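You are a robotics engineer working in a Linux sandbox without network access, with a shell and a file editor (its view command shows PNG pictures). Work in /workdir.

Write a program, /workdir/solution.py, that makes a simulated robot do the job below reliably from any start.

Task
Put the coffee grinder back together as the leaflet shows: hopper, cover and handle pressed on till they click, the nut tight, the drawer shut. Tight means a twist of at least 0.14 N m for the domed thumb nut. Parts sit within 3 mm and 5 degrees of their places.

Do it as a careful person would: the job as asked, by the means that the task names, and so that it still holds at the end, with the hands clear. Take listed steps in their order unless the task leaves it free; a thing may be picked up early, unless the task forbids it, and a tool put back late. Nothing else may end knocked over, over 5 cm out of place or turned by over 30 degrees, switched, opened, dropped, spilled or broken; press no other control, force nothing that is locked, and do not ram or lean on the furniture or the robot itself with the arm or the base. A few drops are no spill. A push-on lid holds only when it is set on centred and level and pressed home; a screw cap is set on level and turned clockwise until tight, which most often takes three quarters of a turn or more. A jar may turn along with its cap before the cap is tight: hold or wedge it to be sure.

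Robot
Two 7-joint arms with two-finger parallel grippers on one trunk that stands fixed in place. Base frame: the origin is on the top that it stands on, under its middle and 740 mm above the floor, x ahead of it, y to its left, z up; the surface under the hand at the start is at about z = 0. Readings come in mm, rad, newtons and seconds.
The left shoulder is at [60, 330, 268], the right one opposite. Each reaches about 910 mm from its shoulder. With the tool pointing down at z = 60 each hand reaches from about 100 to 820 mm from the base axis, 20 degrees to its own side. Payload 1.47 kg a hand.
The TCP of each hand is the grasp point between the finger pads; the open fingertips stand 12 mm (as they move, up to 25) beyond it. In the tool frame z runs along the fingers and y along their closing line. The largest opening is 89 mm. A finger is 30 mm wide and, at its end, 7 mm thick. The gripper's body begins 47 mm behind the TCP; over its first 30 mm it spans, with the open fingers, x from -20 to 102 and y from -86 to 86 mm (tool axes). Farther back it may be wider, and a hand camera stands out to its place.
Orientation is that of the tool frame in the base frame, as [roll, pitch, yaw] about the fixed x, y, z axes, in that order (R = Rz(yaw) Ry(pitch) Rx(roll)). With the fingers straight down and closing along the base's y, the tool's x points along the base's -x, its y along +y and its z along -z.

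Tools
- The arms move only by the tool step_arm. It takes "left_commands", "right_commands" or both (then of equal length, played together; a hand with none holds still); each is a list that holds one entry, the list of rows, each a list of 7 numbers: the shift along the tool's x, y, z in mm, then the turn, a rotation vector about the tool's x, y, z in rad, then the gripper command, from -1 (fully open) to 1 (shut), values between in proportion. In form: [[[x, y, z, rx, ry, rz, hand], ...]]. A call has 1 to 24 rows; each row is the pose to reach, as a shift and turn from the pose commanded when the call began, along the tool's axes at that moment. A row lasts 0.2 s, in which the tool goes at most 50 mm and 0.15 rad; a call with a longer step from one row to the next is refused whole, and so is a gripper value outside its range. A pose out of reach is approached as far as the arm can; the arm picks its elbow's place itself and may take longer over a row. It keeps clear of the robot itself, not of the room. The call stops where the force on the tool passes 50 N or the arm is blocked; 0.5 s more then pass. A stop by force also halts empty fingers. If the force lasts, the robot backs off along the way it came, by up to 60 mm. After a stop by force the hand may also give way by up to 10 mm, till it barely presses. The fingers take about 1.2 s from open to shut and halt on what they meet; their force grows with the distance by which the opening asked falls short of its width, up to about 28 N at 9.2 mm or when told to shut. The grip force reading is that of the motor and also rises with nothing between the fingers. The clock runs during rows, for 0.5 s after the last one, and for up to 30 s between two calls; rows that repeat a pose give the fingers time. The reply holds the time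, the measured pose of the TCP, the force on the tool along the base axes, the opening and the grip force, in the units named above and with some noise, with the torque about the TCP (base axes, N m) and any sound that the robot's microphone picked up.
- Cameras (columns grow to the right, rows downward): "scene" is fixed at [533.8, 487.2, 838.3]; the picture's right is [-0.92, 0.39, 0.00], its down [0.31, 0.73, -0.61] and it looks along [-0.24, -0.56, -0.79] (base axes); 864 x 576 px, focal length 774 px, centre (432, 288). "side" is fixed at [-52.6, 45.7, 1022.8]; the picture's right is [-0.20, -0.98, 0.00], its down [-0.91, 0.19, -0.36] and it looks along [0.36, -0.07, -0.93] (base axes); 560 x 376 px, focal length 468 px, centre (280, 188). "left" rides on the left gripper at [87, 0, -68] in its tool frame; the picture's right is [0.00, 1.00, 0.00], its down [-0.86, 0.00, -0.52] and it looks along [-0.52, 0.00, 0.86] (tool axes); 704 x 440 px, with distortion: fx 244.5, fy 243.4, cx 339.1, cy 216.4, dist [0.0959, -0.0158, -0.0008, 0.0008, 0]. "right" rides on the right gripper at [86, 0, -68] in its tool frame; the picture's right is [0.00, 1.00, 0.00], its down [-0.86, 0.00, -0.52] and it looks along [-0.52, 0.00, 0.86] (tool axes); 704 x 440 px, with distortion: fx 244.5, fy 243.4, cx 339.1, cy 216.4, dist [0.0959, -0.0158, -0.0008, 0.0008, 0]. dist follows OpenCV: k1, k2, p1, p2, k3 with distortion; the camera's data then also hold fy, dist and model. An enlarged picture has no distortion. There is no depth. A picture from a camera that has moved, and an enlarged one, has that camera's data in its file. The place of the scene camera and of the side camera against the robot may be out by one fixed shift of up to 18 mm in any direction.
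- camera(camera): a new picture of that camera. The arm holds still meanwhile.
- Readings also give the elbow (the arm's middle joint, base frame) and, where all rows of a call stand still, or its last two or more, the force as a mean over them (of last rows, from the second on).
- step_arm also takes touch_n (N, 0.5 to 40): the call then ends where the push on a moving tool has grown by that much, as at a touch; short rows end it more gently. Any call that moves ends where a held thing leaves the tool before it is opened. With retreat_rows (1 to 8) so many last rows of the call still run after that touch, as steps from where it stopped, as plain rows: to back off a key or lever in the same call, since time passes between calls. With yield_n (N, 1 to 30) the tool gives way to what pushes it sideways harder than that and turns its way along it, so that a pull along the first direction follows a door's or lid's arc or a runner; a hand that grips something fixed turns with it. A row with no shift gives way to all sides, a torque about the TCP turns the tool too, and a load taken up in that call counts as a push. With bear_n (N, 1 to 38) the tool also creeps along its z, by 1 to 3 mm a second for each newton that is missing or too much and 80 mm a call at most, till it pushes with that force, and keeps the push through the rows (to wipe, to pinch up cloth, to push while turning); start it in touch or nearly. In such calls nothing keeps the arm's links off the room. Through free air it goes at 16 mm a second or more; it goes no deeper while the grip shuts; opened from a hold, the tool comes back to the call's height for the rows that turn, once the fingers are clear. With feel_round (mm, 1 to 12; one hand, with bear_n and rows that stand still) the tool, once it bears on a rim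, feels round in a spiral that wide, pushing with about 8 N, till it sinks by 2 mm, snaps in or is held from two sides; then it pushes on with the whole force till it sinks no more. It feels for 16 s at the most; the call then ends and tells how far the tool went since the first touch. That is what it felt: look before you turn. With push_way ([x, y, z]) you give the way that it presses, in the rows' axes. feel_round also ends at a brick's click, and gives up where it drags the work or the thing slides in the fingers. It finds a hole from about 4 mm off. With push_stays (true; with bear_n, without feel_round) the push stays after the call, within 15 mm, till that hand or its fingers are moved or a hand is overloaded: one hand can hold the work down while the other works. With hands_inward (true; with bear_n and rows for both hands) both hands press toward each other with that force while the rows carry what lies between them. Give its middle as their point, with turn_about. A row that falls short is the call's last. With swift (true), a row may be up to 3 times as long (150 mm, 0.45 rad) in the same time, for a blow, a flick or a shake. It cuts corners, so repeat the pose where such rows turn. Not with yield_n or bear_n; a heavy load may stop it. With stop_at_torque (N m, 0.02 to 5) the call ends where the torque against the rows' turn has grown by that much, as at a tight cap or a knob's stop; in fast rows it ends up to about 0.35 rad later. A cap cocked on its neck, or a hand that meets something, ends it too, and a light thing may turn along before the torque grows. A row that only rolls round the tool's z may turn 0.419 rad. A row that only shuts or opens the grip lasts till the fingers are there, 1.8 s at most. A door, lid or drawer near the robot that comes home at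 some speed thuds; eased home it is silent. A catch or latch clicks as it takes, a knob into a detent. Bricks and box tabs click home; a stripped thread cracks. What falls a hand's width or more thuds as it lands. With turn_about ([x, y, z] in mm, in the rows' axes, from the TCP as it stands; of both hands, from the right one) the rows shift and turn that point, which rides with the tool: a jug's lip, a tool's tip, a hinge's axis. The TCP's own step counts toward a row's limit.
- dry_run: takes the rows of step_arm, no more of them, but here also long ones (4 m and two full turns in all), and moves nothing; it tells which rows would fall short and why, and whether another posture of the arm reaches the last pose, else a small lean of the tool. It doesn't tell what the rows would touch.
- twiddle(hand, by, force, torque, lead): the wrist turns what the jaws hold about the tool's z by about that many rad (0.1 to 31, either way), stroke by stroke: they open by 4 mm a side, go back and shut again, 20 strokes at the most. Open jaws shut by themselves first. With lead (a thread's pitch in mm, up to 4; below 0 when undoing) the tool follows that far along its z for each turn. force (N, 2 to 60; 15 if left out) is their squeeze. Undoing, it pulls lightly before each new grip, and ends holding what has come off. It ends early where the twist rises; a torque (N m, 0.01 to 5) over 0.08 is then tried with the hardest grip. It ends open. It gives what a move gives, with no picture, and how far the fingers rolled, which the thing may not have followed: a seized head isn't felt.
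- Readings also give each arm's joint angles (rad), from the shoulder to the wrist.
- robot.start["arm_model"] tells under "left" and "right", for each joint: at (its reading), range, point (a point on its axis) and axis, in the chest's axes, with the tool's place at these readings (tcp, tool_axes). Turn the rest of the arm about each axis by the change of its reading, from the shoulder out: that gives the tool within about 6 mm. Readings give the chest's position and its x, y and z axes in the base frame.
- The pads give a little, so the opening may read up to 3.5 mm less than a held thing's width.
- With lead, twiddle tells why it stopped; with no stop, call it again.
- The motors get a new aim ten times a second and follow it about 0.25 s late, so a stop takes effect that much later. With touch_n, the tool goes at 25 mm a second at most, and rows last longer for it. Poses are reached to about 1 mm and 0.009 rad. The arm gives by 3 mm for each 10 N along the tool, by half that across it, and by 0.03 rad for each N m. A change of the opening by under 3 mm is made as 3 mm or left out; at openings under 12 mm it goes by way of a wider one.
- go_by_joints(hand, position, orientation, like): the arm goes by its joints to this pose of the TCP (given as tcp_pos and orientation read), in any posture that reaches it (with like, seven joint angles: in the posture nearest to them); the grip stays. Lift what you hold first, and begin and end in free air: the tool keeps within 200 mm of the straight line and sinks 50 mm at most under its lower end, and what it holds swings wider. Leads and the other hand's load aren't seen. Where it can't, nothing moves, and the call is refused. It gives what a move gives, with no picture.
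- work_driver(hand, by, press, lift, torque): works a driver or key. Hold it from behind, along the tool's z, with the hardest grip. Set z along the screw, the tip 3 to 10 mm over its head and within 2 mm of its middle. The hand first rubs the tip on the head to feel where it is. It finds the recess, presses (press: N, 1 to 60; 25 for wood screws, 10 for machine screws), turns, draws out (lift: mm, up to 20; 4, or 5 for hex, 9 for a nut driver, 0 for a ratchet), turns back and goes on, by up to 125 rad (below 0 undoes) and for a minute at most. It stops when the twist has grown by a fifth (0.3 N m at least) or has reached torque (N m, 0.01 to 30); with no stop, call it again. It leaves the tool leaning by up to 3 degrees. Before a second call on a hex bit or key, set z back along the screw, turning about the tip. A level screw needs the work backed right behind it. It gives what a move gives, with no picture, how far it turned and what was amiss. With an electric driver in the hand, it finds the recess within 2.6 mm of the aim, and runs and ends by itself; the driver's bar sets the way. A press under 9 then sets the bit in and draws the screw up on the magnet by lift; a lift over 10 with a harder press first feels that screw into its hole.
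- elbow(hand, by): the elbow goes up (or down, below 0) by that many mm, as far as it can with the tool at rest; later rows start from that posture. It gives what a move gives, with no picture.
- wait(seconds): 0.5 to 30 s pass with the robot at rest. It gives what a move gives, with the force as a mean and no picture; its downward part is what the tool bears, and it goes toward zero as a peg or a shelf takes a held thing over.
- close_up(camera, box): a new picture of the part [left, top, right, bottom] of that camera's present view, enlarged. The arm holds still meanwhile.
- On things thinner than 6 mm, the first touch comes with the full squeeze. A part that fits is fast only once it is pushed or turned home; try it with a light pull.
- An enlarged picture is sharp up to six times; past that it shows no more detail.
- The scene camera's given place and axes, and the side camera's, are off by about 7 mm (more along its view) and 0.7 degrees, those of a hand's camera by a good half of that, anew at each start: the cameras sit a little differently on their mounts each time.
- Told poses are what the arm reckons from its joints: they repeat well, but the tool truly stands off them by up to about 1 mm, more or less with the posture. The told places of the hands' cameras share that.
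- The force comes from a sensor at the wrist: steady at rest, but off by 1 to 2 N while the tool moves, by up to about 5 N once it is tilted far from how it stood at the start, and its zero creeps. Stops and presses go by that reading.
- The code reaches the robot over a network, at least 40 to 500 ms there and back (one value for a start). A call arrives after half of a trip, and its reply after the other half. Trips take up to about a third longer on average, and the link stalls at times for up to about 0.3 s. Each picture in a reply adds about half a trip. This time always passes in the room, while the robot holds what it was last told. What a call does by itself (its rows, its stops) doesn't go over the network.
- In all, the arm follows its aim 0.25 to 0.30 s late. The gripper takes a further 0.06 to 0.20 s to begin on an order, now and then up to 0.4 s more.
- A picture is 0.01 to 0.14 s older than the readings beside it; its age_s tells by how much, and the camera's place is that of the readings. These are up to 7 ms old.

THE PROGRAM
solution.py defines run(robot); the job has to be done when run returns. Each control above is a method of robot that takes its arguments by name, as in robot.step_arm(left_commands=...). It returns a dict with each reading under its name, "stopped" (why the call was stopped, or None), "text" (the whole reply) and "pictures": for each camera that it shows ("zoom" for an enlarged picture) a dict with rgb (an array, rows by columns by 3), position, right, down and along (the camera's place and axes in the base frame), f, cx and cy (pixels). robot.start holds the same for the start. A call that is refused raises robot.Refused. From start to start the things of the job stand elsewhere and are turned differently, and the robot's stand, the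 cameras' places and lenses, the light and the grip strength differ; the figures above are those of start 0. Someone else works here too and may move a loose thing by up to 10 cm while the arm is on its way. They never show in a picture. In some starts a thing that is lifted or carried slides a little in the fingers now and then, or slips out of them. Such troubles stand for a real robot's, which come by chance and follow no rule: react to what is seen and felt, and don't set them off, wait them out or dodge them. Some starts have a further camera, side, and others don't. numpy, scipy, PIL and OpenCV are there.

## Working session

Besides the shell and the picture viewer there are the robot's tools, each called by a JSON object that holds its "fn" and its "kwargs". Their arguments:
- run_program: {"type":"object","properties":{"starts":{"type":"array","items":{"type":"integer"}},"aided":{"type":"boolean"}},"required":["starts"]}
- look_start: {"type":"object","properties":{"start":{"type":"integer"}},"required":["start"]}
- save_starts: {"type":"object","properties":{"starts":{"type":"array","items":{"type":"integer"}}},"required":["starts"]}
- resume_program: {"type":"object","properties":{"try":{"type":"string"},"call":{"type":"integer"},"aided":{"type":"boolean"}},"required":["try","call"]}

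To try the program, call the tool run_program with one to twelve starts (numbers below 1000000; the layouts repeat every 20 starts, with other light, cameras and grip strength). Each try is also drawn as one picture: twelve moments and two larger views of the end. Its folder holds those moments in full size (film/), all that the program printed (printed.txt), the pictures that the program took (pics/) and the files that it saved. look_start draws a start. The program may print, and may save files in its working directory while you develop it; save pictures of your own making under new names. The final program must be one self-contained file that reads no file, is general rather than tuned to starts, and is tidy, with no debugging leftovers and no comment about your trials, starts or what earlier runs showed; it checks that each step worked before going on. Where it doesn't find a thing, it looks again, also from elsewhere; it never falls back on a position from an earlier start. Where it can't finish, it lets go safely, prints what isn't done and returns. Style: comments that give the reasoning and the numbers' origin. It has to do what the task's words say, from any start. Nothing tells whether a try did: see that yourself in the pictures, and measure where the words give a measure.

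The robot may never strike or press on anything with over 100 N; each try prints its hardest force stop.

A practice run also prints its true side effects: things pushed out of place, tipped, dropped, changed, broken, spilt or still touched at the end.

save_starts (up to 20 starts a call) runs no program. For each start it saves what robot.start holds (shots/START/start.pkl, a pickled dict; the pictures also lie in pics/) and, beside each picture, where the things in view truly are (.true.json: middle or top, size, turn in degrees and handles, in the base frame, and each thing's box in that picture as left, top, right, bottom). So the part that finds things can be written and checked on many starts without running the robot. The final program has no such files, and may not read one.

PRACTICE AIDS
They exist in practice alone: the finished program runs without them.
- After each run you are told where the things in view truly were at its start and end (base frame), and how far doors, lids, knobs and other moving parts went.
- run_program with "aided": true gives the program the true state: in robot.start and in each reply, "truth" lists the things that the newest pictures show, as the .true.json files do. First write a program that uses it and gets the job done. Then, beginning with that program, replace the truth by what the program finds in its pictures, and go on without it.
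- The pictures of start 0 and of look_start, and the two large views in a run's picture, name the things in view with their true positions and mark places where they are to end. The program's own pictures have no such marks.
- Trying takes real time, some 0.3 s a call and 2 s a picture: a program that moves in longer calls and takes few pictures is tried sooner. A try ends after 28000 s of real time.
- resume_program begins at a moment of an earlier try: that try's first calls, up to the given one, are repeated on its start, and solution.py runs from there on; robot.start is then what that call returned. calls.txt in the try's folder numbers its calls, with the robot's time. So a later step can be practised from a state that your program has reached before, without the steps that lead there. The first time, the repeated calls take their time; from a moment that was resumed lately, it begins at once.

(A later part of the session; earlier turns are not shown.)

```bash
cd /workdir/dev; cat p6_handling.py; cat dtail.py
```

```text
# ============================================================================
# Finding, picking up and setting down. The left arm has the room for all of it;
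# the right one is hemmed in by the side wall and only holds the crank.
# ============================================================================

YAWS = wrap(np.arange(24) * math.pi / 12)
HOVER = 45.0
# A fit's support is 0.25 to 0.6 for a part seen close up, and under 0.15 for chance edges.
SURE = 0.2


class Handling:
    def __init__(self, robot):
        self.robot, self.room = robot, Room()
        self.hand, self.helper = Hand(robot, "left", self.room), Hand(robot, "right", self.room)
        self.hand.other, self.helper.other = self.helper, self.hand
        self.things = self.room.things
        self.last_seen = {}
        self.held = None      # the name and grip of what was picked up
        self.first_seen = None  # its pose in the tool frame as it looked before it was lifted
        self.built_in = set()
        self.keep_free = []   # (shape, pose)s of spaces where nothing may be put down

    def pose(self, name):
        return self.things[name][1]

    def note(self, name, T):
        self.things[name] = PARTS[name].shape, T
        self.last_seen[name] = apply(T, PARTS[name].shape.middle)[:2]

    # ---- Finding

    def survey(self, centres):
        views = [view for centre in centres
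                 for view in self.hand.look_round(np.r_[centre, 15], 150, 340, 3, steep=0.76)]
        return Survey(views, np.min(centres, 0) - 150, np.max(centres, 0) + 150)

    def cells(self, wide=False):
        """Middles of patches that cover the board and the bench round it, and a ring further out."""
        places = ([(-290, 110), (-290, -130), (-60, -330), (-170, 400), (-20, 370), (150, 290)] if wide else
                  [(20, 220), (-170, 220), (-170, 0), (20, 0), (20, -220), (-170, -220)])
        return self.room.bench[:2, 3] + places

    def fit_freely(self, name, T, views, reach, finest=3.0):
        part = PARTS[name]
        x, y, z = T[:3, :3].T
        turns = [0.07 * x, 0.07 * y] + ([] if part.round else [0.05 * z])
        return fit(part.shape, T, views, freedom_of(2.5 * np.eye(3), turns), reach, self.room.others(name), finest)

    def matches(self, survey, name, thorough):
        """The places that look most like a part, the best first."""
        shape, others, found = PARTS[name].shape, self.room.others(name), []
        stances = list(survey.stances(self.room, PARTS[name], thorough))
        for _, T in survey.candidates(shape, stances, self.room.others(name, "fixtures"), 5):
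            middle = apply(T, shape.middle)
            views = [view for view in survey.views if view.shows(middle + [5 * Z], others).all()]
            views.sort(key=lambda view: -view.pixels_per_mm(middle))
            if len(views) > 1:
                match = self.fit_freely(name, T, views[:4], 9, 4.5)
                match.evidence /= len(views[:4])
                # No part lies within another one, or in the ground.
                points = apply(match.pose, shape.cloud[::5])
                depths = np.min([other.distance(apply(inv(P), points)) for other, P in others]
                                + [points[:, 2] - self.room.ground(points) + 5], 0)
                inner = [norm(apply(P, other.middle)[:2] - middle[:2]) < 0.5 * other.radius
                         for other, P in self.room.others(name, "fixtures")]
                if np.mean(depths < -3) < 0.15 and not any(inner):
                    found.append(match)
        return sorted(found, key=lambda match: -match.evidence)

    def take_stock(self, names):
        """Finds these parts roughly, so that the arm can keep clear of them."""
        survey = self.survey(self.cells())
        for name in names:
            self.things.pop(name, None)
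        for name in names:
            found = self.matches(survey, name, False)
            if not found or found[0].support < SURE:
                found += self.matches(survey, name, True)
            best = max(found + [Match(None)], key=lambda match: match.evidence)
            if best.support > 0.6 * SURE:
                self.note(name, best.pose)

    def look_closely(self, name, T):
        """Measures a part that should be about at this pose. Tells whether it is there."""
        part, shape = PARTS[name], PARTS[name].shape
        middle = apply(T, shape.middle)
        self.things[name] = shape, T
        views = self.hand.look_round(middle, shape.radius + 22, 165 + shape.radius, 3, 0.5, self.room.others(name))
        del self.things[name]
        best = self.fit_freely(name, T, views, 9)
        # A part that was built in is partly hidden, and is hardly to be mistaken there.
        if name in self.built_in and best.support > 0.6 * SURE:
            self.note(name, best.pose)
            return True
        self.built_in.discard(name)
        if middle[2] < 70 and (best.support < 1.5 * SURE or not part.round):
            for other in self.matches(Survey(views, middle[:2] - 36, middle[:2] + 36), name, True)[:2]:
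                best = max(best, self.fit_freely(name, other.pose, views, 3), key=lambda match: match.evidence)
        if best.support < SURE:
            return False
        self.note(name, self.levelled(name, best, views))
        return True

    def levelled(self, name, match, views):
        """A part that stands nearly level on the ground or on a rest (6 or 8 mm high) does so exactly."""
        part, T = PARTS[name], match.pose
        level = about(apply(T, part.shape.middle), swing(T[:3, 2], Z)) @ T
        gaps = self.room.ground(T[:3, 3]) + np.array([0, 6, 8]) - level[2, 3]
        gap = gaps[np.abs(gaps).argmin()]
        if tilt_of(T) * part.shape.radius < 2 and abs(gap) < 2:
            freedom = freedom_of([X, Y], [] if part.round else [0.01 * Z])
            level = fit(part.shape, shift(gap * Z) @ level, views, freedom, 3, self.room.others(name))
            if level.support > 0.75 * match.support:
                return level.pose
        return T

    def locate(self, name):
        """Looks where the part should be, then round there, then all over the bench."""
        if name in self.things and self.look_closely(name, self.pose(name)):
            return
        near = [[self.last_seen[name]]] if name in self.last_seen else []
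        for centres in near + [self.cells(), self.cells(wide=True)]:
            for match in self.matches(self.survey(centres), name, True)[:2]:
                if match.support > 0.6 * SURE and self.look_closely(name, match.pose):
                    return
        raise Trouble(f"the {name} can't be found")

    # ---- Picking up

    def grips(self, name):
        """The grips that the hand can take on a part as it lies, from above, the best first."""
        hand, (shape, T) = self.hand, self.things[name]
        obstacles, itself = hand.obstacles(name), Obstacles(self.room, [(shape, T)])
        down, found = -T[2, :3], []
        for pinch in PARTS[name].pinches:
            sides = apply(T, pinch.point + np.outer((1, -1), pinch.closing) * (pinch.width / 2 + 8))
            height = apply(T, pinch.point)[2] - self.room.ground(sides).max()
            for lean in pinch.leans:
                if pinch.axes(lean)[:3, 2] @ down < 0.5:
                    continue
                grip = Grip(pinch, lean, down, height)
                tool = T @ grip.pose
                if grip.cost > 20 or self.room.to_ground(hand_points(tool, grip.width)) < 0.3:
                    continue
                strain = hand.strain(tool, grip.gap, obstacles)
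                if strain == math.inf:
                    grip.gap = min(grip.width + 8, WIDEST)
                    strain = hand.strain(tool, grip.gap, obstacles) + 1
                if (strain < math.inf and itself.to_things(tool, fingers(grip.width)[2:] + PALM) > 0.5
                        and all(itself.to_things(shift(h * Z) @ tool, fingers(grip.gap)) > 0.5 for h in (0, 8, 18))
                        and all(hand.strain(shift(h * Z) @ tool, grip.gap, obstacles) < math.inf
                                for h in (20, HOVER))):
                    grip.cost += strain
                    found.append(grip)
        return sorted(found, key=lambda grip: grip.cost)

    def go_over(self, tool, gap, height=HOVER):
        if gap < self.hand.gap:
            self.hand.set_gap(gap)
        self.hand.travel(shift(height * Z) @ tool)
        if self.hand.asked_gap != gap:
            self.hand.set_gap(gap)

    def pick(self, name, grip):
        hand, (shape, T) = self.hand, self.things[name]
        self.go_over(T @ grip.pose, grip.gap)
        # Someone may have moved it while the arm was on its way.
        view = hand.look(apply(T, shape.middle), shape.radius + 8)
        freedom = freedom_of([1.5 * X, 1.5 * Y], [] if PARTS[name].round else [0.02 * Z])
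        seen = fit(shape, T, [view], freedom, 5, self.room.others(name))
        if seen.support < 0.5 * SURE or norm(apply(seen.pose, shape.middle) - apply(T, shape.middle)) > 3.5:
            raise Trouble(f"the {name} is no longer where it was")
        tool = between(T, seen.pose, 0.4) @ grip.pose
        hand.settle(shift(HOVER * Z) @ tool)
        if hand.line(tool, 5, touch=6):
            raise Trouble(f"the fingers met something beside the {name}")
        hand.settle(tool)
        hand.set_gap(0)
        if not grip.width - 4.5 < hand.gap < grip.width + 3.5:
            raise Trouble(f"the fingers missed the {name}")
        del self.things[name]
        self.built_in.discard(name)
        self.held, hand.load = (name, grip), (shape, inv(grip.pose))
        self.first_seen = self.seen_in_hand(inv(grip.pose))
        self.rise()

    def seen_in_hand(self, held):
        """The match of the held part, in the tool frame. One view can't tell how far off the part is,
        so it is taken to move along its height rather than across the pads."""
        hand, shape = self.hand, self.hand.load[0]
        T = hand.T @ held
        middle, up, closing = apply(T, shape.middle), T[:3, 2], hand.T[:3, 1]
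        lever, sideways = middle - apply(hand.T, 15 * Z), np.cross(closing, up)
        turns = np.array([np.r_[np.cross(w, lever), w, np.zeros(6)] for w in (0.06 * closing, 0.015 * sideways)]).T
        freedom = np.hstack([freedom_of([2.5 * up, 0.8 * closing, 0.1 * sideways]), turns])
        match = fit(shape, T, [hand.look(middle, shape.radius + 6)], freedom, 7, self.room.others())
        match.pose = inv(hand.T) @ match.pose
        return match

    def check_load(self):
        """Compares the part in the hand with how it looked there before it was lifted, so that the
        camera's own error drops out. A slip is a slide along its height and a turn between the pads."""
        hand, (shape, _), (name, grip) = self.hand, self.hand.load, self.held
        seen = self.seen_in_hand(self.first_seen.pose)
        if hand.gap < grip.width - 5 or (seen.support < 0.25 * SURE and grip.width < 6):
            hand.load = None
            raise Trouble(f"the {name} is no longer in the fingers")
        held, change = inv(grip.pose), seen.pose @ inv(self.first_seen.pose)
        pads, up = 15 * Z, held[:3, 2]
        slip = shift(up * (up @ (apply(change, pads) - pads))) @ about(pads, Y * rotvec(change))
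        points = apply(held, shape.cloud)
        if min(seen.support, self.first_seen.support) > 0.6 * SURE and norm(apply(slip, points) - points).max() > 1:
            hand.load = shape, slip @ held

    def rise(self):
        """Straight up, till the hand and its load are clear of what they were close to."""
        hand, obstacles, top = self.hand, self.hand.obstacles(), self.hand.T
        for height in (20, HOVER, 60, 80, 110, 140):
            T = shift(height * Z) @ hand.T
            q = hand.chain.solve(T, hand.q)
            if q is None:
                break
            top = T
            if height >= HOVER and hand.clearance(obstacles, q)[0] > 12:
                break
        hand.line(top, 12)

    def fetch(self, name, goal_for):
        """Picks a part up with a grip for which goal_for gives a goal, and returns that. Where there
        is none, the part is first set down in a handier place and stance."""
        for _ in range(4):
            grips = self.grips(name)
            for grip in grips:
                goal = goal_for(grip)
                if goal is not None:
                    self.pick(name, grip)
                    return goal
            self.move_aside(name, grips)
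        raise Trouble(f"there is no good grip on the {name}")

    # ---- Setting down

    def free_goal(self, name, grips):
        """A grip and a pose to go with it: in a free place, in the part's handiest stance."""
        hand, part = self.hand, PARTS[name]
        obstacles = hand.obstacles(name)
        taken = Obstacles(self.room, self.room.others(name) + self.keep_free)
        places = np.array([(x, y, 0.0) for x in range(-260, 90, 20) for y in range(-200, 300, 20)])
        # The middle of the board's left half is where the arm has most freedom.
        from_best = norm(places - (-110, 120, 0))
        places = apply(self.room.bench, places)
        places[:, 2] = self.room.ground(places)
        level = np.ptp(self.room.ground(places[:, None] + circle(12) * (0.8 * part.shape.radius + 8)), axis=1) == 0
        room = np.minimum(taken.tree.query(places + 10 * Z)[0] - part.shape.radius, 45)
        places = places[level][np.argsort((0.06 * from_best - room)[level])[:40:4]]
        for rest, grip in itertools.product(part.rests, grips):
            side = np.cross(Z, grip.pose[:3, 1])
            downs = [rest[2] * Z + s * rest[0] * side for s in (1, -1)] if part.round else [rest]
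            down = max(downs, key=lambda d: d @ grip.pose[:3, 2])
            if down @ grip.pose[:3, 2] < 0.5:
                continue
            stance = turn(swing(down, -Z)) @ shift(-part.shape.middle)
            stance = shift(-apply(stance, part.shape.cloud)[:, 2].min() * Z) @ stance
            if hand_points(stance @ grip.pose, grip.width)[:, 2].min() < 0.3:
                continue
            for place in places:
                found = []
                for yaw in YAWS[::2]:
                    goal = shift(place) @ turn(yaw * Z) @ stance
                    if taken.to_load(apply(goal, part.shape.cloud[::3])) > 10:
                        cost = 0 if part.round else 0.5 * abs(wrap(yaw - yaw_of(part.home)))
                        found.append((cost + self.strain_along(goal @ grip.pose, grip, (0, HOVER), obstacles), goal))
                cost, goal = min(found + [(math.inf, None)], key=lambda f: f[0])
                if cost < math.inf:
                    return grip, goal
        raise Trouble(f"there is no way to move the {name} to a free place")

    def strain_along(self, tool, grip, heights, obstacles):
        """The cost of setting a part down from these heights and letting go of it."""
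        cost = 0
        for height in heights:
            cost += self.hand.strain(shift(height * Z) @ tool, min(grip.width + 12, WIDEST), obstacles, 0.3)
            if cost == math.inf:
                break
        return cost

    def move_aside(self, name, grips):
        grip, goal = self.free_goal(name, grips)
        self.pick(name, grip)
        self.put_down(goal)
        self.locate(name)

    def put_down(self, goal):
        hand = self.hand
        hand.travel(shift(HOVER * Z) @ goal @ inv(hand.load[1]))
        self.check_load()
        tool = goal @ inv(hand.load[1])
        hand.line(shift(20 * Z) @ tool, 12)
        if not hand.line(shift(5 * Z) @ tool, 4, touch=4):
            hand.line(shift(-5 * Z) @ tool, 1, touch=3)
        self.release()

    def release(self, built_in=False):
        hand, (name, grip) = self.hand, self.held
        if built_in:
            self.built_in.add(name)
        self.note(name, hand.T @ hand.load[1])
        self.held = hand.load = None
        hand.set_gap(grip.width + 12)
        self.rise()

    def feed(self, start, end, play, seat=1.8):
        """Moves the held part gently from one pose to the other, and on till it rests, which it has
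        to do within seat mm of the end. Where it catches earlier it gives way to a sideways push,
        or else tries places round about, play mm apart."""
        hand = self.hand
        way = end[:3, 3] - start[:3, 3]
        length, way = norm(way), way / norm(way)
        # The pads centre the part along their closing line, so it is more likely off across that.
        across = np.cross(hand.T[:3, 1], way)
        across /= norm(across)
        pattern = [play * (a * across + b * np.cross(way, across)) for a, b in (
            (1, 0), (-1, 0), (0, 1), (0, -1), (2, 0), (-2, 0), (1, 1), (-1, -1), (1, -1), (-1, 1), (3, 0), (-3, 0),
            (0, 2), (0, -2))]

        def tool(depth, offset):
            return shift(offset + depth * way) @ start @ inv(hand.load[1])

        hand.settle(tool(0, 0))
        zero, offset, ledge = hand.resting_force(), np.zeros(3), -math.inf
        for _ in range(30):
            touched = hand.line(tool(length + 3, offset), 0.9, touch=2.5)
            depth = ((hand.T @ hand.load[1])[:3, 3] - start[:3, 3]) @ way
            if depth > length - seat or not touched:
                return
            push = hand.resting_force() - zero
            if norm(push) < 1:
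                continue
            hand.line(shift(-2.5 * way) @ hand.T)
            sideways = push - (push @ way) * way
            if norm(sideways) > max(1.5, -0.7 * push @ way):
                offset = offset + 0.6 * play * sideways / norm(sideways)
            else:
                if depth > ledge + 2.5:
                    ledge, tries = depth, [offset + step for step in pattern]
                if not tries:
                    break
                offset = tries.pop(0)
            hand.settle(tool(depth - 2, offset), 3)
        hand.line(tool(-8, offset), 8)
        raise Trouble(f"the {self.held[0]} does not go in")

    def recover(self):
        """Leaves the hand empty and in free air, and what it held on the bench."""
        hand = self.hand
        if self.held and hand.load:
            self.rise()
            self.put_down(self.free_goal(self.held[0], [self.held[1]])[1])
            return
        if self.held:
            self.last_seen[self.held[0]] = hand.T[:2, 3]
            self.held = None
        if hand.asked_gap == 0:
            hand.set_gap(hand.gap + 14)
        self.rise()


# ---- dev only
import pickle, time, os, sys, traceback
np.set_printoptions(suppress=True,precision=2,linewidth=200)
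def desc(T): return f"{T[:3,3].round(1)} y{math.degrees(yaw_of(T)):.1f} t{math.degrees(tilt_of(T)):.1f}"
BYNAME={n:p.shape for n,p in PARTS.items()}; BYNAME.update(fixtures=FIXTURES,housing=HOUSING,runway=Job.RUNWAY)
NAME={id(s):n for n,s in BYNAME.items()}
TRUE={'grounds drawer':'drawer','burr ring':'ring','burr spindle':'spindle','knurled collar':'collar','fibre washer':'washer','grinder crank':'crank','bean hopper':'hopper','hopper cover':'cover','domed thumb nut':'nut','crank handle':'handle','grinder housing':'housing'}
def packed(v): return dict(scale=v.scale,jpg=cv2.imencode('.jpg',v.rgb,[1,97])[1],focal=v.focal,centre=v.centre,tool=v.tool,gap=2*(v.fingers[0].lo[1]+2),told=v.mount.told,true=v.mount.true)
def draw(view,items,w=520,gamma=0.75):
    im=np.ascontiguousarray(view.rgb[:,:,::-1]); im=(255*(im/255.)**gamma).astype(np.uint8)
    k=w/im.shape[1]; im=cv2.resize(im,None,fx=k,fy=k,interpolation=cv2.INTER_AREA)
    for n,(shape,T) in enumerate(items):
        P,_=shape.edges(apply(inv(T),view.camera[:3,3])); P=apply(T,P); P=P[view.shows(P)]
        for u in (view.project(P)+0.5)*k-0.5: cv2.circle(im,(int(u[0]*8),int(u[1]*8)),7,[(0,255,0),(255,0,255),(255,255,0)][n%3],-1,cv2.LINE_AA,3)
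    return im
G=dict(n=0,t=0,truth={},t0=time.time(),job=None,views=[],show=0)
def log(*a): print(f"[{G['n']} {G['t']:.0f}s]",*a,flush=True)
class Proxy:
    def __init__(s,robot,start): s._r=robot; s.start=start; s.Refused=robot.Refused
    def __getattr__(s,k):
        f=getattr(s._r,k)
        def g(**kw):
            try: r=f(**kw)
            except s.Refused as e: log('REFUSED',k,str(e)[:200]); raise
            G['n']+=1; G['t']=r.get('time',G['t'])
            for t in r.get('truth') or []:
                if t['name'] in TRUE: G['truth'][TRUE[t['name']]]=(G['n'],t)
            if r.get('heard'): log('HEARD',r['heard'])
            if r.get('stopped') and 'as much as was asked' not in r['stopped']: log('STOP',k,r['stopped'][:160])
            if k=='twiddle': log('twiddle',r.get('fingers rolled'),r.get('strokes'),r['left_tcp_pos'],r['left_ft_force'],r['left_torque'],r['left_finger_gap'],r['left_joint angles'][6],'R',r['right_ft_force'],'')
            if k=='twiddle': peek(s)
            return r
        return g
def peek(robot):
    if 'truth' in robot.start or G['truth']:
        robot.camera(camera='scene'); log('  peek',' | '.join(n+' '+tr(n)[5:] for n in('housing','hopper','cover','spindle','crank','nut','handle')))
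def tr(name):
    if name in G['truth'] and G['truth'][name][0]>G['n']-12:
        t=G['truth'][name][1]; return f"TRUE {t['centre']} y{t.get('yaw')} t{t.get('tilt',0)}"
    return ''
_fit=fit
def fit(shape,T,views,freedom,reach,others=(),finest=3.0):
    M=_fit(shape,T,views,freedom,reach,others,finest); T2,s=M.pose,M.support; who=sys._getframe(1).f_code.co_name
    if who=='fit_freely': who=sys._getframe(2).f_code.co_name
    if who not in('matches','<genexpr>'):
        n=NAME[id(shape)]; d=apply(T2,shape.middle)-apply(T,shape.middle)
        log(' fit',who,n,f'{s:.2f} e{M.evidence:.0f}',apply(T2,shape.middle).round(1),f'y{math.degrees(yaw_of(T2)):.1f} t{math.degrees(tilt_of(T2)):.1f}','moved',d.round(1),f'{math.degrees(norm(rotvec(inv(T)@T2))):.1f}deg',tr(n))
        if views and (who!='calibrate' or reach==14) and who!='levelled':
            G['show']+=1; cv2.imwrite(f"show_{G['n']:04d}_{G['show']:03d}_{n}.jpg",np.hstack([draw(v,[(shape,T2)]) for v in views[:3]]))
            pickle.dump(dict(views=[packed(v) for v in views],name=n,T=T,T2=T2,freedom=freedom,reach=reach,others=[(NAME[id(s)],P) for s,P in others],bench=G['job'].room.bench),open(f"show_{G['n']:04d}_{G['show']:03d}_{n}.pkl",'wb'))
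    return M
def hook(cls,name,before=None,after=None):
    f=getattr(cls,name)
    def g(self,*a,**k):
        if before: before(self,*a,**k)
        r=f(self,*a,**k)
        if after: after(self,r,*a,**k)
        return r
    setattr(cls,name,g)
hook(Handling,'matches',after=lambda s,r,sv,n,th: log(' matches',n,th,' '.join(f'({m.support:.2f} e{m.evidence:.0f} {apply(m.pose,PARTS[n].shape.middle).round()} t{math.degrees(tilt_of(m.pose)):.0f})' for m in r[:3])))
hook(Handling,'survey',after=lambda s,r,c: pickle.dump(dict(views=[packed(v) for v in r.views],centres=c,others={n:P for n,(_,P) in s.things.items()},bench=s.room.bench),open(f"survey_{G['n']:04d}.pkl",'wb')))
hook(Handling,'pick',before=lambda s,n,g: log('pick',n,f'lean {g.lean:.2f} cost {g.cost:.1f} gap {g.gap:.0f} w {g.width}',g.pose[:3,3]),after=lambda s,r,n,g: log(' gap',s.hand.gap))
hook(Handling,'put_down',before=lambda s,g: log('put_down',desc(g)))
hook(Handling,'check_load',after=lambda s,r: log(' load',desc(s.held[1].pose@s.hand.load[1]),s.hand.gap,tr(s.held[0])))
hook(Handling,'feed',after=lambda s,r,a,b,*x,**k: log(' fed',s.held[0],((s.hand.T@s.hand.load[1])[:3,3]-b[:3,3]).round(1)))
hook(Hand,'random_route',after=lambda s,r,*a: log(' random route',s.side,r and len(r)))
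hook(Hand,'resting_force',after=lambda s,r: log('  force',s.T[:3,3].round(1),r))
hook(Hand,'line',after=lambda s,r,*a,**k: k.get('rest')==2 and log('  push',s.T[:3,3].round(1),s.force))
hook(Job,'calibrate',after=lambda s,r: log('mount',desc(inv(s.hand.mount.told)@s.hand.mount.true)))
hook(Job,'see_spindle',after=lambda s,r: log('spindle tip',s.spindle_tip()-s.on_axis(205.3),desc(s.pose('spindle')),tr('spindle')))
hook(Job,'free_crank',after=lambda s,r: peek(s.robot))
hook(Job,'press',after=lambda s,r,*a: peek(s.robot))
hook(Job,'pinch_handle',after=lambda s,r,*a: peek(s.robot))
hook(Hand,'set_gap',after=lambda s,r,g,give_way=None: give_way and log('  pinch',g,s.gap,s.T[:3,3].round(1),s.T[:3,1],s.force,s.robot.wait(seconds=0.5)['left_grip_force']))
def save(job,tag):
    job.robot.wait(seconds=0.5); h=job.hand
    pickle.dump(dict(start=job.robot.start,call=G['n'],things={n:(NAME[id(s)],T) for n,(s,T) in job.things.items()},bench=job.room.bench,true=h.mount.true,asked=(h.asked_gap,job.helper.asked_gap),
        extra={k:v for k,v in job.__dict__.items() if k in('last_seen','clicked','built_in')}),open(f'ck_{tag}.pkl','wb'))
    log('CHECKPOINT',tag,f"real {time.time()-G['t0']:.0f} cpu {time.process_time():.0f}")
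def restore(robot,path):
    d=pickle.load(open('/workdir/runs/'+path,'rb')); G['n']=d['call']
    job=Job(Proxy(robot,d['start'])); h=job.hand; h.read(robot.start); job.helper.read(robot.start)
    job.things.update({n:(BYNAME[s],T) for n,(s,T) in d['things'].items()}); job.room.bench=d['bench']
    h.mount.true=d['true']; h.asked_gap,job.helper.asked_gap=d['asked']; job.__dict__.update(d['extra'])
    return job
def run(robot):
    job=G['job']=restore(robot,RESUME) if RESUME else Job(Proxy(robot,robot.start))
    first=int(RESUME.split('ck_')[1][:-4])+1 if RESUME else 0
    for i,(name,step) in enumerate(job.steps()):
        if first<=i<=LAST:
            log('=====',name)
            if not job.attempt(step): log('NOT DONE',name); return
            save(job,i)
    log('FINISHED')
```

```bash
cd /workdir/dev; cat p1_geometry.py p2_parts.py p5_parts.py
```

```text
import itertools
import math
import re

import cv2
import numpy as np
from scipy.spatial import cKDTree
from scipy.spatial.transform import Rotation

# ============================================================================
# Poses: 4 x 4 matrices, in mm and rad
# ============================================================================

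X, Y, Z = np.eye(3)


def shift(*v):
    T = np.eye(4)
    T[:3, 3] = v[0] if len(v) == 1 else v
    return T


def turn(vector):
    T = np.eye(4)
    T[:3, :3] = cv2.Rodrigues(np.asarray(vector, float))[0]
    return T


def inv(T):
    out = np.eye(4)
    out[:3, :3] = T[:3, :3].T
    out[:3, 3] = -T[:3, :3].T @ T[:3, 3]
    return out


def apply(T, points):
    return np.asarray(points) @ T[:3, :3].T + T[:3, 3]


def rotvec(T):
    return Rotation.from_matrix(T[:3, :3]).as_rotvec()


def norm(v):
    return np.linalg.norm(v, axis=-1)


def about(point, vector):
    """A turn about an axis through a point."""
    return shift(point) @ turn(vector) @ shift(-np.asarray(point, float))


def swing(a, b):
    """The rotation vector of the shortest turn from direction a to b."""
    axis = np.cross(a, b)
    if norm(axis) < 1e-9:
        return np.zeros(3) if a @ b > 0 else math.pi * np.cross(a, X if abs(a[0]) < 0.9 else Y)
    return axis / norm(axis) * math.atan2(norm(axis), a @ b)


def between(A, B, share):
    T = A @ turn(share * rotvec(inv(A) @ B))
    T[:3, 3] = A[:3, 3] + share * (B[:3, 3] - A[:3, 3])
    return T


def tilt_of(T):
    return math.acos(np.clip(T[2, 2], -1, 1))


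def yaw_of(T):
    return math.atan2(T[1, 0], T[0, 0])


def wrap(angle):
    return (angle + math.pi) % (2 * math.pi) - math.pi


def circle(n):
    a = (np.arange(n) + 0.5) * 2 * math.pi / n
    return np.column_stack([np.cos(a), np.sin(a), np.zeros(n)])


def spaced(a, b, step):
    n = max(1, round(float(norm(np.subtract(b, a))) / step))
    return np.add(a, np.outer((np.arange(n) + 0.5) / n, np.subtract(b, a)))


# ============================================================================
# Shapes: unions of boxes and turned solids
# ============================================================================

class Box:
    def __init__(self, x, y, z):
        self.lo, self.hi = np.sort(np.array([x, y, z], float), axis=1).T

    def distance(self, P):
        """Signed distance, below zero inside."""
        d = np.maximum(self.lo - P, P - self.hi)
        return norm(np.maximum(d, 0)) + np.minimum(d.max(-1), 0)

    def hides(self, P, eye):
        ray = eye - P
        ray = np.where(np.abs(ray) < 1e-9, 1e-9, ray)
        a, b = (self.lo + 0.1 - P) / ray, (self.hi - 0.1 - P) / ray
        return np.maximum(np.minimum(a, b).max(1), 0) < np.minimum(np.maximum(a, b).min(1), 1)

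    def corners(self):
        return np.array(list(itertools.product(*zip(self.lo, self.hi))))

    def surface(self, step):
        axes = [np.linspace(a, b, 2 + int((b - a) / step)) for a, b in zip(self.lo, self.hi)]
        P = np.stack(np.meshgrid(*axes), -1).reshape(-1, 3)
        return P[self.distance(P) > -1e-6]

    def lines(self):
        return [(a, b) for a, b in itertools.combinations(self.corners(), 2) if np.sum(a != b) == 1]


class Lathe:
    """A closed (radius, height) outline, counter-clockwise, turned about the z axis of frame."""

    def __init__(self, outline, frame=np.eye(4)):
        self.a = np.array(outline, float)
        self.b = np.roll(self.a, -1, 0)
        along = self.b - self.a
        self.normal = np.column_stack([along[:, 1], -along[:, 0]]) / norm(along)[:, None]
        self.frame, self.back = frame, inv(frame)

    def distance(self, P):
        P = apply(self.back, P)
        q = np.stack([norm(P[:, :2]), P[:, 2]], -1)[:, None] - self.a
        e = self.b - self.a
        d = norm(q - e * np.clip((q * e).sum(-1) / (e * e).sum(-1), 0, 1)[..., None])
        level = (q[..., 1] >= 0) != (q[..., 1] >= e[:, 1])
        crossed = level & ((e[:, 0] * q[..., 1] - e[:, 1] * q[..., 0]) * e[:, 1] > 0)
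        return d[:, self.a[:, 0] + self.b[:, 0] > 0].min(1) * np.where(crossed.sum(1) % 2, -1, 1)

    def hides(self, P, eye):
        """Whether the ray to the eye crosses one of the cones or flat rings of the surface."""
        P = apply(self.back, P)
        D = apply(self.back, eye) - P
        D /= norm(D)[:, None]
        hidden = np.zeros(len(P), bool)
        with np.errstate(all="ignore"):
            for (r0, z0), (r1, z1) in zip(self.a, self.b):
                if z0 == z1:
                    t = (z0 - P[:, 2]) / D[:, 2]
                    r = norm(P[:, :2] + t[:, None] * D[:, :2])
                    hidden |= (t > 0.3) & ((r - r0) * (r - r1) < 0)
                elif r0 + r1 > 0:
                    k = (r1 - r0) / (z1 - z0)
                    r, dr = r0 + k * (P[:, 2] - z0), k * D[:, 2]
                    a = (D[:, :2] ** 2).sum(1) - dr ** 2
                    b = (P[:, :2] * D[:, :2]).sum(1) - r * dr
                    root = np.sqrt(b * b - a * ((P[:, :2] ** 2).sum(1) - r ** 2))
                    for t in ((-b - root) / a, (-b + root) / a):
                        z = P[:, 2] + t * D[:, 2]
                        hidden |= (t > 0.3) & ((z - z0) * (z - z1) < 0)
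        return hidden

    def rings(self, rows, step):
        """Points round the axis for each (radius, height), their outward directions and rows."""
        out = [circle(max(8, round(2 * math.pi * r / step))) for r, _ in rows]
        row = np.repeat(np.arange(len(rows)), [len(c) for c in out])
        out = np.vstack(out)
        return out * rows[row, :1] + rows[row, 1:] * Z, out, row

    def surface(self, step):
        rows = [self.a] + [spaced(a, b, step) for a, b in zip(self.a, self.b) if a[0] + b[0] > 0]
        return apply(self.frame, self.rings(np.vstack(rows), step)[0])

    def edges(self, eye, step):
        """Creases (bends of over 35 degrees) and the outline as seen from the eye."""
        eye = apply(self.back, eye)
        P, out, row = self.rings(self.a, step)
        faces = [((out * n[:, :1] + n[:, 1:] * Z) * (eye - P)).sum(1) > 0
                 for n in (self.normal[row], self.normal[row - 1])]
        crease = (self.normal[row] * self.normal[row - 1]).sum(1) < 0.82
        keep = (self.a[row, 0] > 0) & ((faces[0] != faces[1]) | (crease & faces[0]))
        points, tangents = [P[keep]], [np.cross(Z, out[keep])]
        for a, b, n in zip(self.a, self.b, self.normal):
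            if n[0] > 0.05 and norm(eye[:2]) > 0:
                c = (n[0] * a[0] - n[1] * (eye[2] - a[1])) / (n[0] * norm(eye[:2]))
                for side in (-1, 1) if abs(c) < 1 else ():
                    angle = math.atan2(eye[1], eye[0]) + side * math.acos(c)
                    way = np.array([math.cos(angle), math.sin(angle), 0])
                    p, q = way * a[0] + a[1] * Z, way * b[0] + b[1] * Z
                    points.append(spaced(p, q, step))
                    tangents.append(np.tile((q - p) / norm(q - p), (len(points[-1]), 1)))
        return apply(self.frame, np.vstack(points)), np.vstack(tangents) @ self.frame[:3, :3].T


class Shape:
    """Solids, and further visible lines (marks: polylines). Edges are sampled every step mm."""

    def __init__(self, solids, step=2.0, marks=()):
        self.solids, self.step = solids, step
        self.lathes = [s for s in solids if isinstance(s, Lathe)]
        points, tangents = [np.zeros((0, 3))], [np.zeros((0, 3))]
        for a, b in [line for s in solids if isinstance(s, Box) for line in s.lines()]:
            P, t = spaced(a, b, step), (b - a) / norm(b - a)
            # A box's edge shows where one or three of the four quarters round it are solid.
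            u, v = np.roll(t, 1), np.roll(t, 2)
            solid = sum((self.distance(P + 0.2 * (i * u + j * v)) < 0).astype(int)
                        for i in (-1, 1) for j in (-1, 1))
            points.append(P[solid % 2 == 1])
            tangents.append(np.tile(t, (len(points[-1]), 1)))
        for mark in marks:
            for a, b in zip(np.array(mark[:-1], float), np.array(mark[1:], float)):
                points.append(spaced(a, b, step))
                tangents.append(np.tile((b - a) / norm(b - a), (len(points[-1]), 1)))
        self.points, self.tangents = np.vstack(points), np.vstack(tangents)
        self.cloud = np.vstack([s.surface(max(step, 2.5)) for s in solids])
        self.middle = (self.cloud.min(0) + self.cloud.max(0)) / 2
        self.radius = norm(self.cloud - self.middle).max()

    def distance(self, P):
        return np.min([s.distance(P) for s in self.solids], 0)

    def hides(self, P, eye):
        return np.any([s.hides(P, eye) for s in self.solids], 0)

    def edges(self, eye):
        """Points and directions of the edges that an eye at this place sees."""
        found = [(self.points, self.tangents)] + [s.edges(eye, self.step) for s in self.lathes]
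        P, T = (np.vstack(part) for part in zip(*found))
        sight = (eye - P) / norm(eye - P)[:, None]
        keep = ~self.hides(P, eye) & (np.abs((sight * T).sum(1)) < 0.94)
        return P[keep], T[keep]


def ring_mark(radius, z, n=40):
    points = circle(n) * radius + z * Z
    return np.vstack([points, points[:1]])


def square_mark(half, z):
    return [(half * i, half * j, z) for i, j in ((1, 1), (-1, 1), (-1, -1), (1, -1), (1, 1))]


# ----------------------------------------------------------------------------
# The grinder's parts, measured in enlarged pictures. Each has its origin in
# the middle of its underside, z up as it is built in.
# ----------------------------------------------------------------------------

# The drawer's opening faces -x.
HOUSING = Shape([Box((-61.6, 61.6), (-61.6, 61.6), (0, 9.4)), Box((-59, 59), (-59, 59), (85.1, 95)),
                 Box((-52, 52), (36.6, 52), (9.4, 85.1)), Box((-52, 52), (-52, -36.6), (9.4, 85.1)),
                 Box((-52, 52), (-36.6, 36.6), (45, 85.1)), Box((44, 52), (-36.6, 36.6), (9.4, 45))],
                step=4, marks=[ring_mark(21.2, 95)])
# It slides in along +x; the origin lies under the back of its front panel.
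DRAWER = Shape([Box((0, 93), (-34.5, 34.5), (0.4, 4.6)), Box((88.7, 93), (-34.5, 34.5), (0.4, 34.7)),
                Box((0, 93), (30.8, 34.5), (0.4, 34.7)), Box((0, 93), (-34.5, -30.8), (0.4, 34.7)),
                Box((-5.7, 0), (-39.4, 39.4), (0, 38.4)),
                Lathe([(0, 0), (5, 0), (7.9, 11), (7.9, 14), (5, 17.7), (0, 17.7)],
                      shift(-5.7, 0, 18.5) @ turn(-math.pi / 2 * Y))],
               step=3, marks=[[(0, 30.8, 4.6), (88.7, 30.8, 4.6), (88.7, -30.8, 4.6), (0, -30.8, 4.6)]])
RING = Shape([Lathe([(14.7, 0), (19.4, 0), (20.5, 2), (20.5, 22), (26.1, 22), (26.1, 32), (18.6, 32),
                     (14.7, 27.6)])])
SPINDLE = Shape([Lathe([(0, 0), (2.5, 0), (2.5, 8), (8, 8), (13.5, 20), (6, 50), (3.95, 50), (3.95, 128.8),
                        (0, 128.8)]),
                 Box((-2.75, 2.75), (-2.75, 2.75), (128.8, 141)),
                 Lathe([(0, 141), (2.45, 141), (2.45, 151), (1.6, 152.3), (0, 152.3)])], step=1.5)
HOPPER = Shape([Lathe([(28, 0), (30.7, 0), (30.7, 9.5), (39.9, 20.5), (45.4, 33.2), (46.1, 34), (46.1, 43.1),
                       (43, 43.1), (43, 35), (37.2, 21.7), (28, 10.6)])], step=3)
COVER = Shape([Lathe([(4.5, 0), (42.3, 0), (42.3, 5.3), (46.3, 5.3), (41.8, 12), (29.8, 19.5), (13.3, 23.9),
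                      (12.1, 37), (4.5, 37)])], step=2.5)
COLLAR = Shape([Lathe([(4.5, 0), (14.85, 0), (14.85, 8.2), (4.5, 8.2)])], step=1.2)
WASHER = Shape([Lathe([(4.8, 0), (11.05, 0), (11.05, 4), (4.8, 4)])], step=1.2)
# The origin lies under the square hole; the arm runs along +x to the handle's pin.
CRANK_PIN = 76.3
CRANK = Shape([Box((-10.1, 10.1), (-10.1, 10.1), (0, 14.2)), Box((10.1, 84.3), (-6, 6), (0, 7)),
               Lathe([(0, 7), (2.9, 7), (2.9, 22.5), (1.9, 24), (0, 24)], shift(CRANK_PIN, 0, 0))],
              step=1.5, marks=[square_mark(3.13, 14.2), square_mark(3.13, 0)])
NUT = Shape([Lathe([(2.6, 0), (10.8, 0), (10.8, 11.9), (7.9, 18.1), (0, 19), (0, 12), (2.6, 12)])], step=1.2)
HANDLE = Shape([Lathe([(3, 0), (9, 0), (14, 19), (14.5, 25), (11, 32), (0, 34.3), (0, 17), (3, 17)])],
               step=1.5)

# What is fixed to the work board, from the housing's place: the battens round the housing, the
# spindle's holder, and the rests for the crank, the washer and the collar.
FIXTURES = Shape([Box((63.5 * s, 74 * s), (-45, 45), (0, 7)) for s in (1, -1)]
                 + [Box((-45, 45), (63.5 * s, 74 * s), (0, 7)) for s in (1, -1)]
                 + [Lathe([(14.7, 0), (19.5, 0), (19.5, 31), (14.7, 31)], shift(55, -125, 0))]
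                 + [Box((-57, -37), (y - 3.5, y + 3.5), (0, 8)) for y in (-128, -194)]
                 + [Box((-12, 2), (-203, -187), (0, 8)), Box((46, 64), (-204, -186), (0, 6))], step=3)

# ----------------------------------------------------------------------------
# The gripper in its tool frame, from the data sheet and from side views
# ----------------------------------------------------------------------------

WIDEST = 89.0
PALM = [Box((-26, 26), (-52, 52), (-90, -47)), Box((-40, 38), (-53, 53), (-185, -90)),
        Box((-64, -38), (-19, 19), (-119, -78)),                # the box on its back
        Box((68, 104), (-14, 14), (-88, -48)), Box((30, 80), (-8, 8), (-124, -82))]  # camera, strut


def tip_z(gap):
    """How far the fingertips stand beyond the TCP: they ride on links of 55 mm."""
    return math.sqrt(55 ** 2 - (gap / 2 - 8.6) ** 2) - 30


def fingers(gap):
    """Boxes round the two pads, then round their backs and links."""
    y, z = gap / 2, tip_z(gap)
    one = [(15, y, y + 6.5, z - 38, z), (9, y + 6, y + 13, z - 40, z - 7),
           (15, min(y + 2, 18), y + 17, -47, z - 35), (8, y + 10, y + 30, -70, z - 42),
           (8, y + 30, y + 52 - 10 * gap / WIDEST, -80, z - 55)]
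    return [Box((-x, x), (s * y0, s * y1), (z0, z1)) for x, y0, y1, z0, z1 in one for s in (1, -1)]



# ============================================================================
# How the parts can be gripped, how they can lie, and where they belong
# ============================================================================

class Pinch:
    """Where the pads can close on a part: the middle of the contact, the closing line, the width
    there, and how far below the middle (above it, if negative) the pads may reach."""

    def __init__(self, point, closing, width, past, cost=0.0, leans=np.arange(-15, 16) * 0.2):
        self.point, self.closing = np.array(point, float), np.array(closing, float)
        self.width, self.past, self.cost, self.leans = width, past, cost, leans

    def axes(self, lean):
        """The tool's orientation in the part's frame, leaning about the closing line."""
        T, along = np.eye(4), -Z if abs(self.closing[2]) < 0.5 else X
        T[:3, :3] = np.column_stack([np.cross(self.closing, along), self.closing, along])
        return T @ turn(lean * Y)


class Grip:
    """The tool's pose in a part's frame when it is shut on a pinch. The contact lies as far
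    inside the pads (30 mm wide) as the ground and the part allow."""

    ACROSS, FROM_TIP = (a.ravel() for a in np.meshgrid(np.arange(-14, 14.5, 0.5), np.arange(0.5, 13.1, 0.25)))

    def __init__(self, pinch, lean, down, height):
        T = pinch.axes(lean)
        inside = np.minimum(self.FROM_TIP, (15 - np.abs(self.ACROSS)) / 1.5) - 0.01 * np.abs(self.ACROSS)
        for way, most in ((down, height - 0.7), (-Z * np.sign(pinch.past), abs(pinch.past))):
            x, _, z = way @ T[:3, :3]
            if z > 0.3:
                inside = np.where(15 * abs(x) - self.ACROSS * x + self.FROM_TIP * z <= most, inside, 0)
        best = inside.argmax()
        self.pose = shift(pinch.point) @ T @ shift(-self.ACROSS[best], 0, self.FROM_TIP[best] - tip_z(pinch.width))
        self.width, self.gap = pinch.width, min(pinch.width + 16, WIDEST)
        self.lean = math.acos(np.clip(-T[2, 2], -1, 1))
        slant = math.acos(np.clip(down @ T[:3, 2], -1, 1))
        self.cost = pinch.cost + 2 * slant + 2 * self.lean + 2 / max(inside[best], 1e-6)


def round_pinches(height, width, past, cost=0.0):
    return [Pinch(height * Z, way, width, past, cost) for way in circle(24) @ turn(math.pi / 24 * Z)[:3, :3]]


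def flat_pinches(point, way, width, past, cost=0.0):
    return [Pinch(point, s * way, width, past, cost) for s in (1, -1)]


def tipped(*degrees):
    return [(math.sin(math.radians(d)), 0, -math.cos(math.radians(d))) for d in degrees]


class Part:
    """rests: the directions in its own frame that can point down as it lies (from its outline and
    centre of mass), the handiest first. home: its place from the housing, as the leaflet shows."""

    def __init__(self, shape, pinches, rests, home, round=True):
        self.shape, self.pinches, self.home, self.round = shape, pinches, home, round
        self.rests = [np.array(down) / norm(down) for down in rests]


CRANK_WAY = turn(-math.pi / 2 * Z)  # the leaflet shows the crank on the drawer's right
SPINDLE_TIP = 152.3

# In the order of size, in which they are searched for.
PARTS = {
    # The hopper is too wide for the jaws; a pad's corner fits the inside of its rim.
    "hopper": Part(HOPPER, [Pinch(44.5 * way + 39 * Z, s * way, 3.1, 4.4, 0, (0.5, -0.5, 0.8, -0.8))
                            for way in circle(24) for s in (1, -1)] + round_pinches(4.75, 61.4, -4, 4),
                   tipped(0, 65, 180), shift(0, 0, 95)),
    "cover": Part(COVER, round_pinches(31, 25, 5) + round_pinches(2.6, 84.6, -2, 6),
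                  tipped(0, 140, 180), shift(0, 0, 131)),
    "drawer": Part(DRAWER, flat_pinches((20, 0, 22), Y, 69, 13) + flat_pinches((40, 0, 22), Y, 69, 13, 2)
                   + flat_pinches((20, 0, 17.5), Z, 35, 50, 4),
                   [-Z, X, (0.06, 1, 0), (0.06, -1, 0), (0.03, 0, 1)], shift(-52, 0, 10), round=False),
    "spindle": Part(SPINDLE, round_pinches(116, 7.9, 12) + round_pinches(70, 7.9, 12, 3),
                    tipped(94), shift(0, 0, 53) @ CRANK_WAY),
    "ring": Part(RING, round_pinches(27, 52.2, 2.5) + round_pinches(27, 52.2, 15, 3),
                 tipped(0, 74, 180), shift(0, 0, 73)),
    "crank": Part(CRANK, flat_pinches((0, 0, 7), Y, 20.2, 5) + flat_pinches((0, 0, 10.8), X, 20.2, 3, 2)
                  + flat_pinches((30, 0, 3.5), Y, 12, 2.8, 1.5) + flat_pinches((CRANK_PIN, 0, 15.5), X, 5.8, 7, 5)
                  + [Pinch((CRANK_PIN, 0, 15.5), way, 5.8, 7, 6) for way in circle(12) if abs(way[0]) > 0.5],
                  [-Z, (0.06, 1, 0), (0.06, -1, 0), (-0.12, 0, 1)], shift(0, 0, 180.2) @ CRANK_WAY, round=False),
    "collar": Part(COLLAR, round_pinches(4.1, 29.7, 3.1), tipped(0, 90), shift(0, 0, 168)),
    "handle": Part(HANDLE, round_pinches(23, 29, 10), tipped(0, 76, 116, 168),
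                   CRANK_WAY @ shift(CRANK_PIN, 0, 187.2)),
    "washer": Part(WASHER, round_pinches(2, 22.1, 1.3), tipped(0), shift(0, 0, 176.2)),
    "nut": Part(NUT, round_pinches(6, 21.6, 4), tipped(0, 90, 115, 174), shift(0, 0, 194.4)),
}
```

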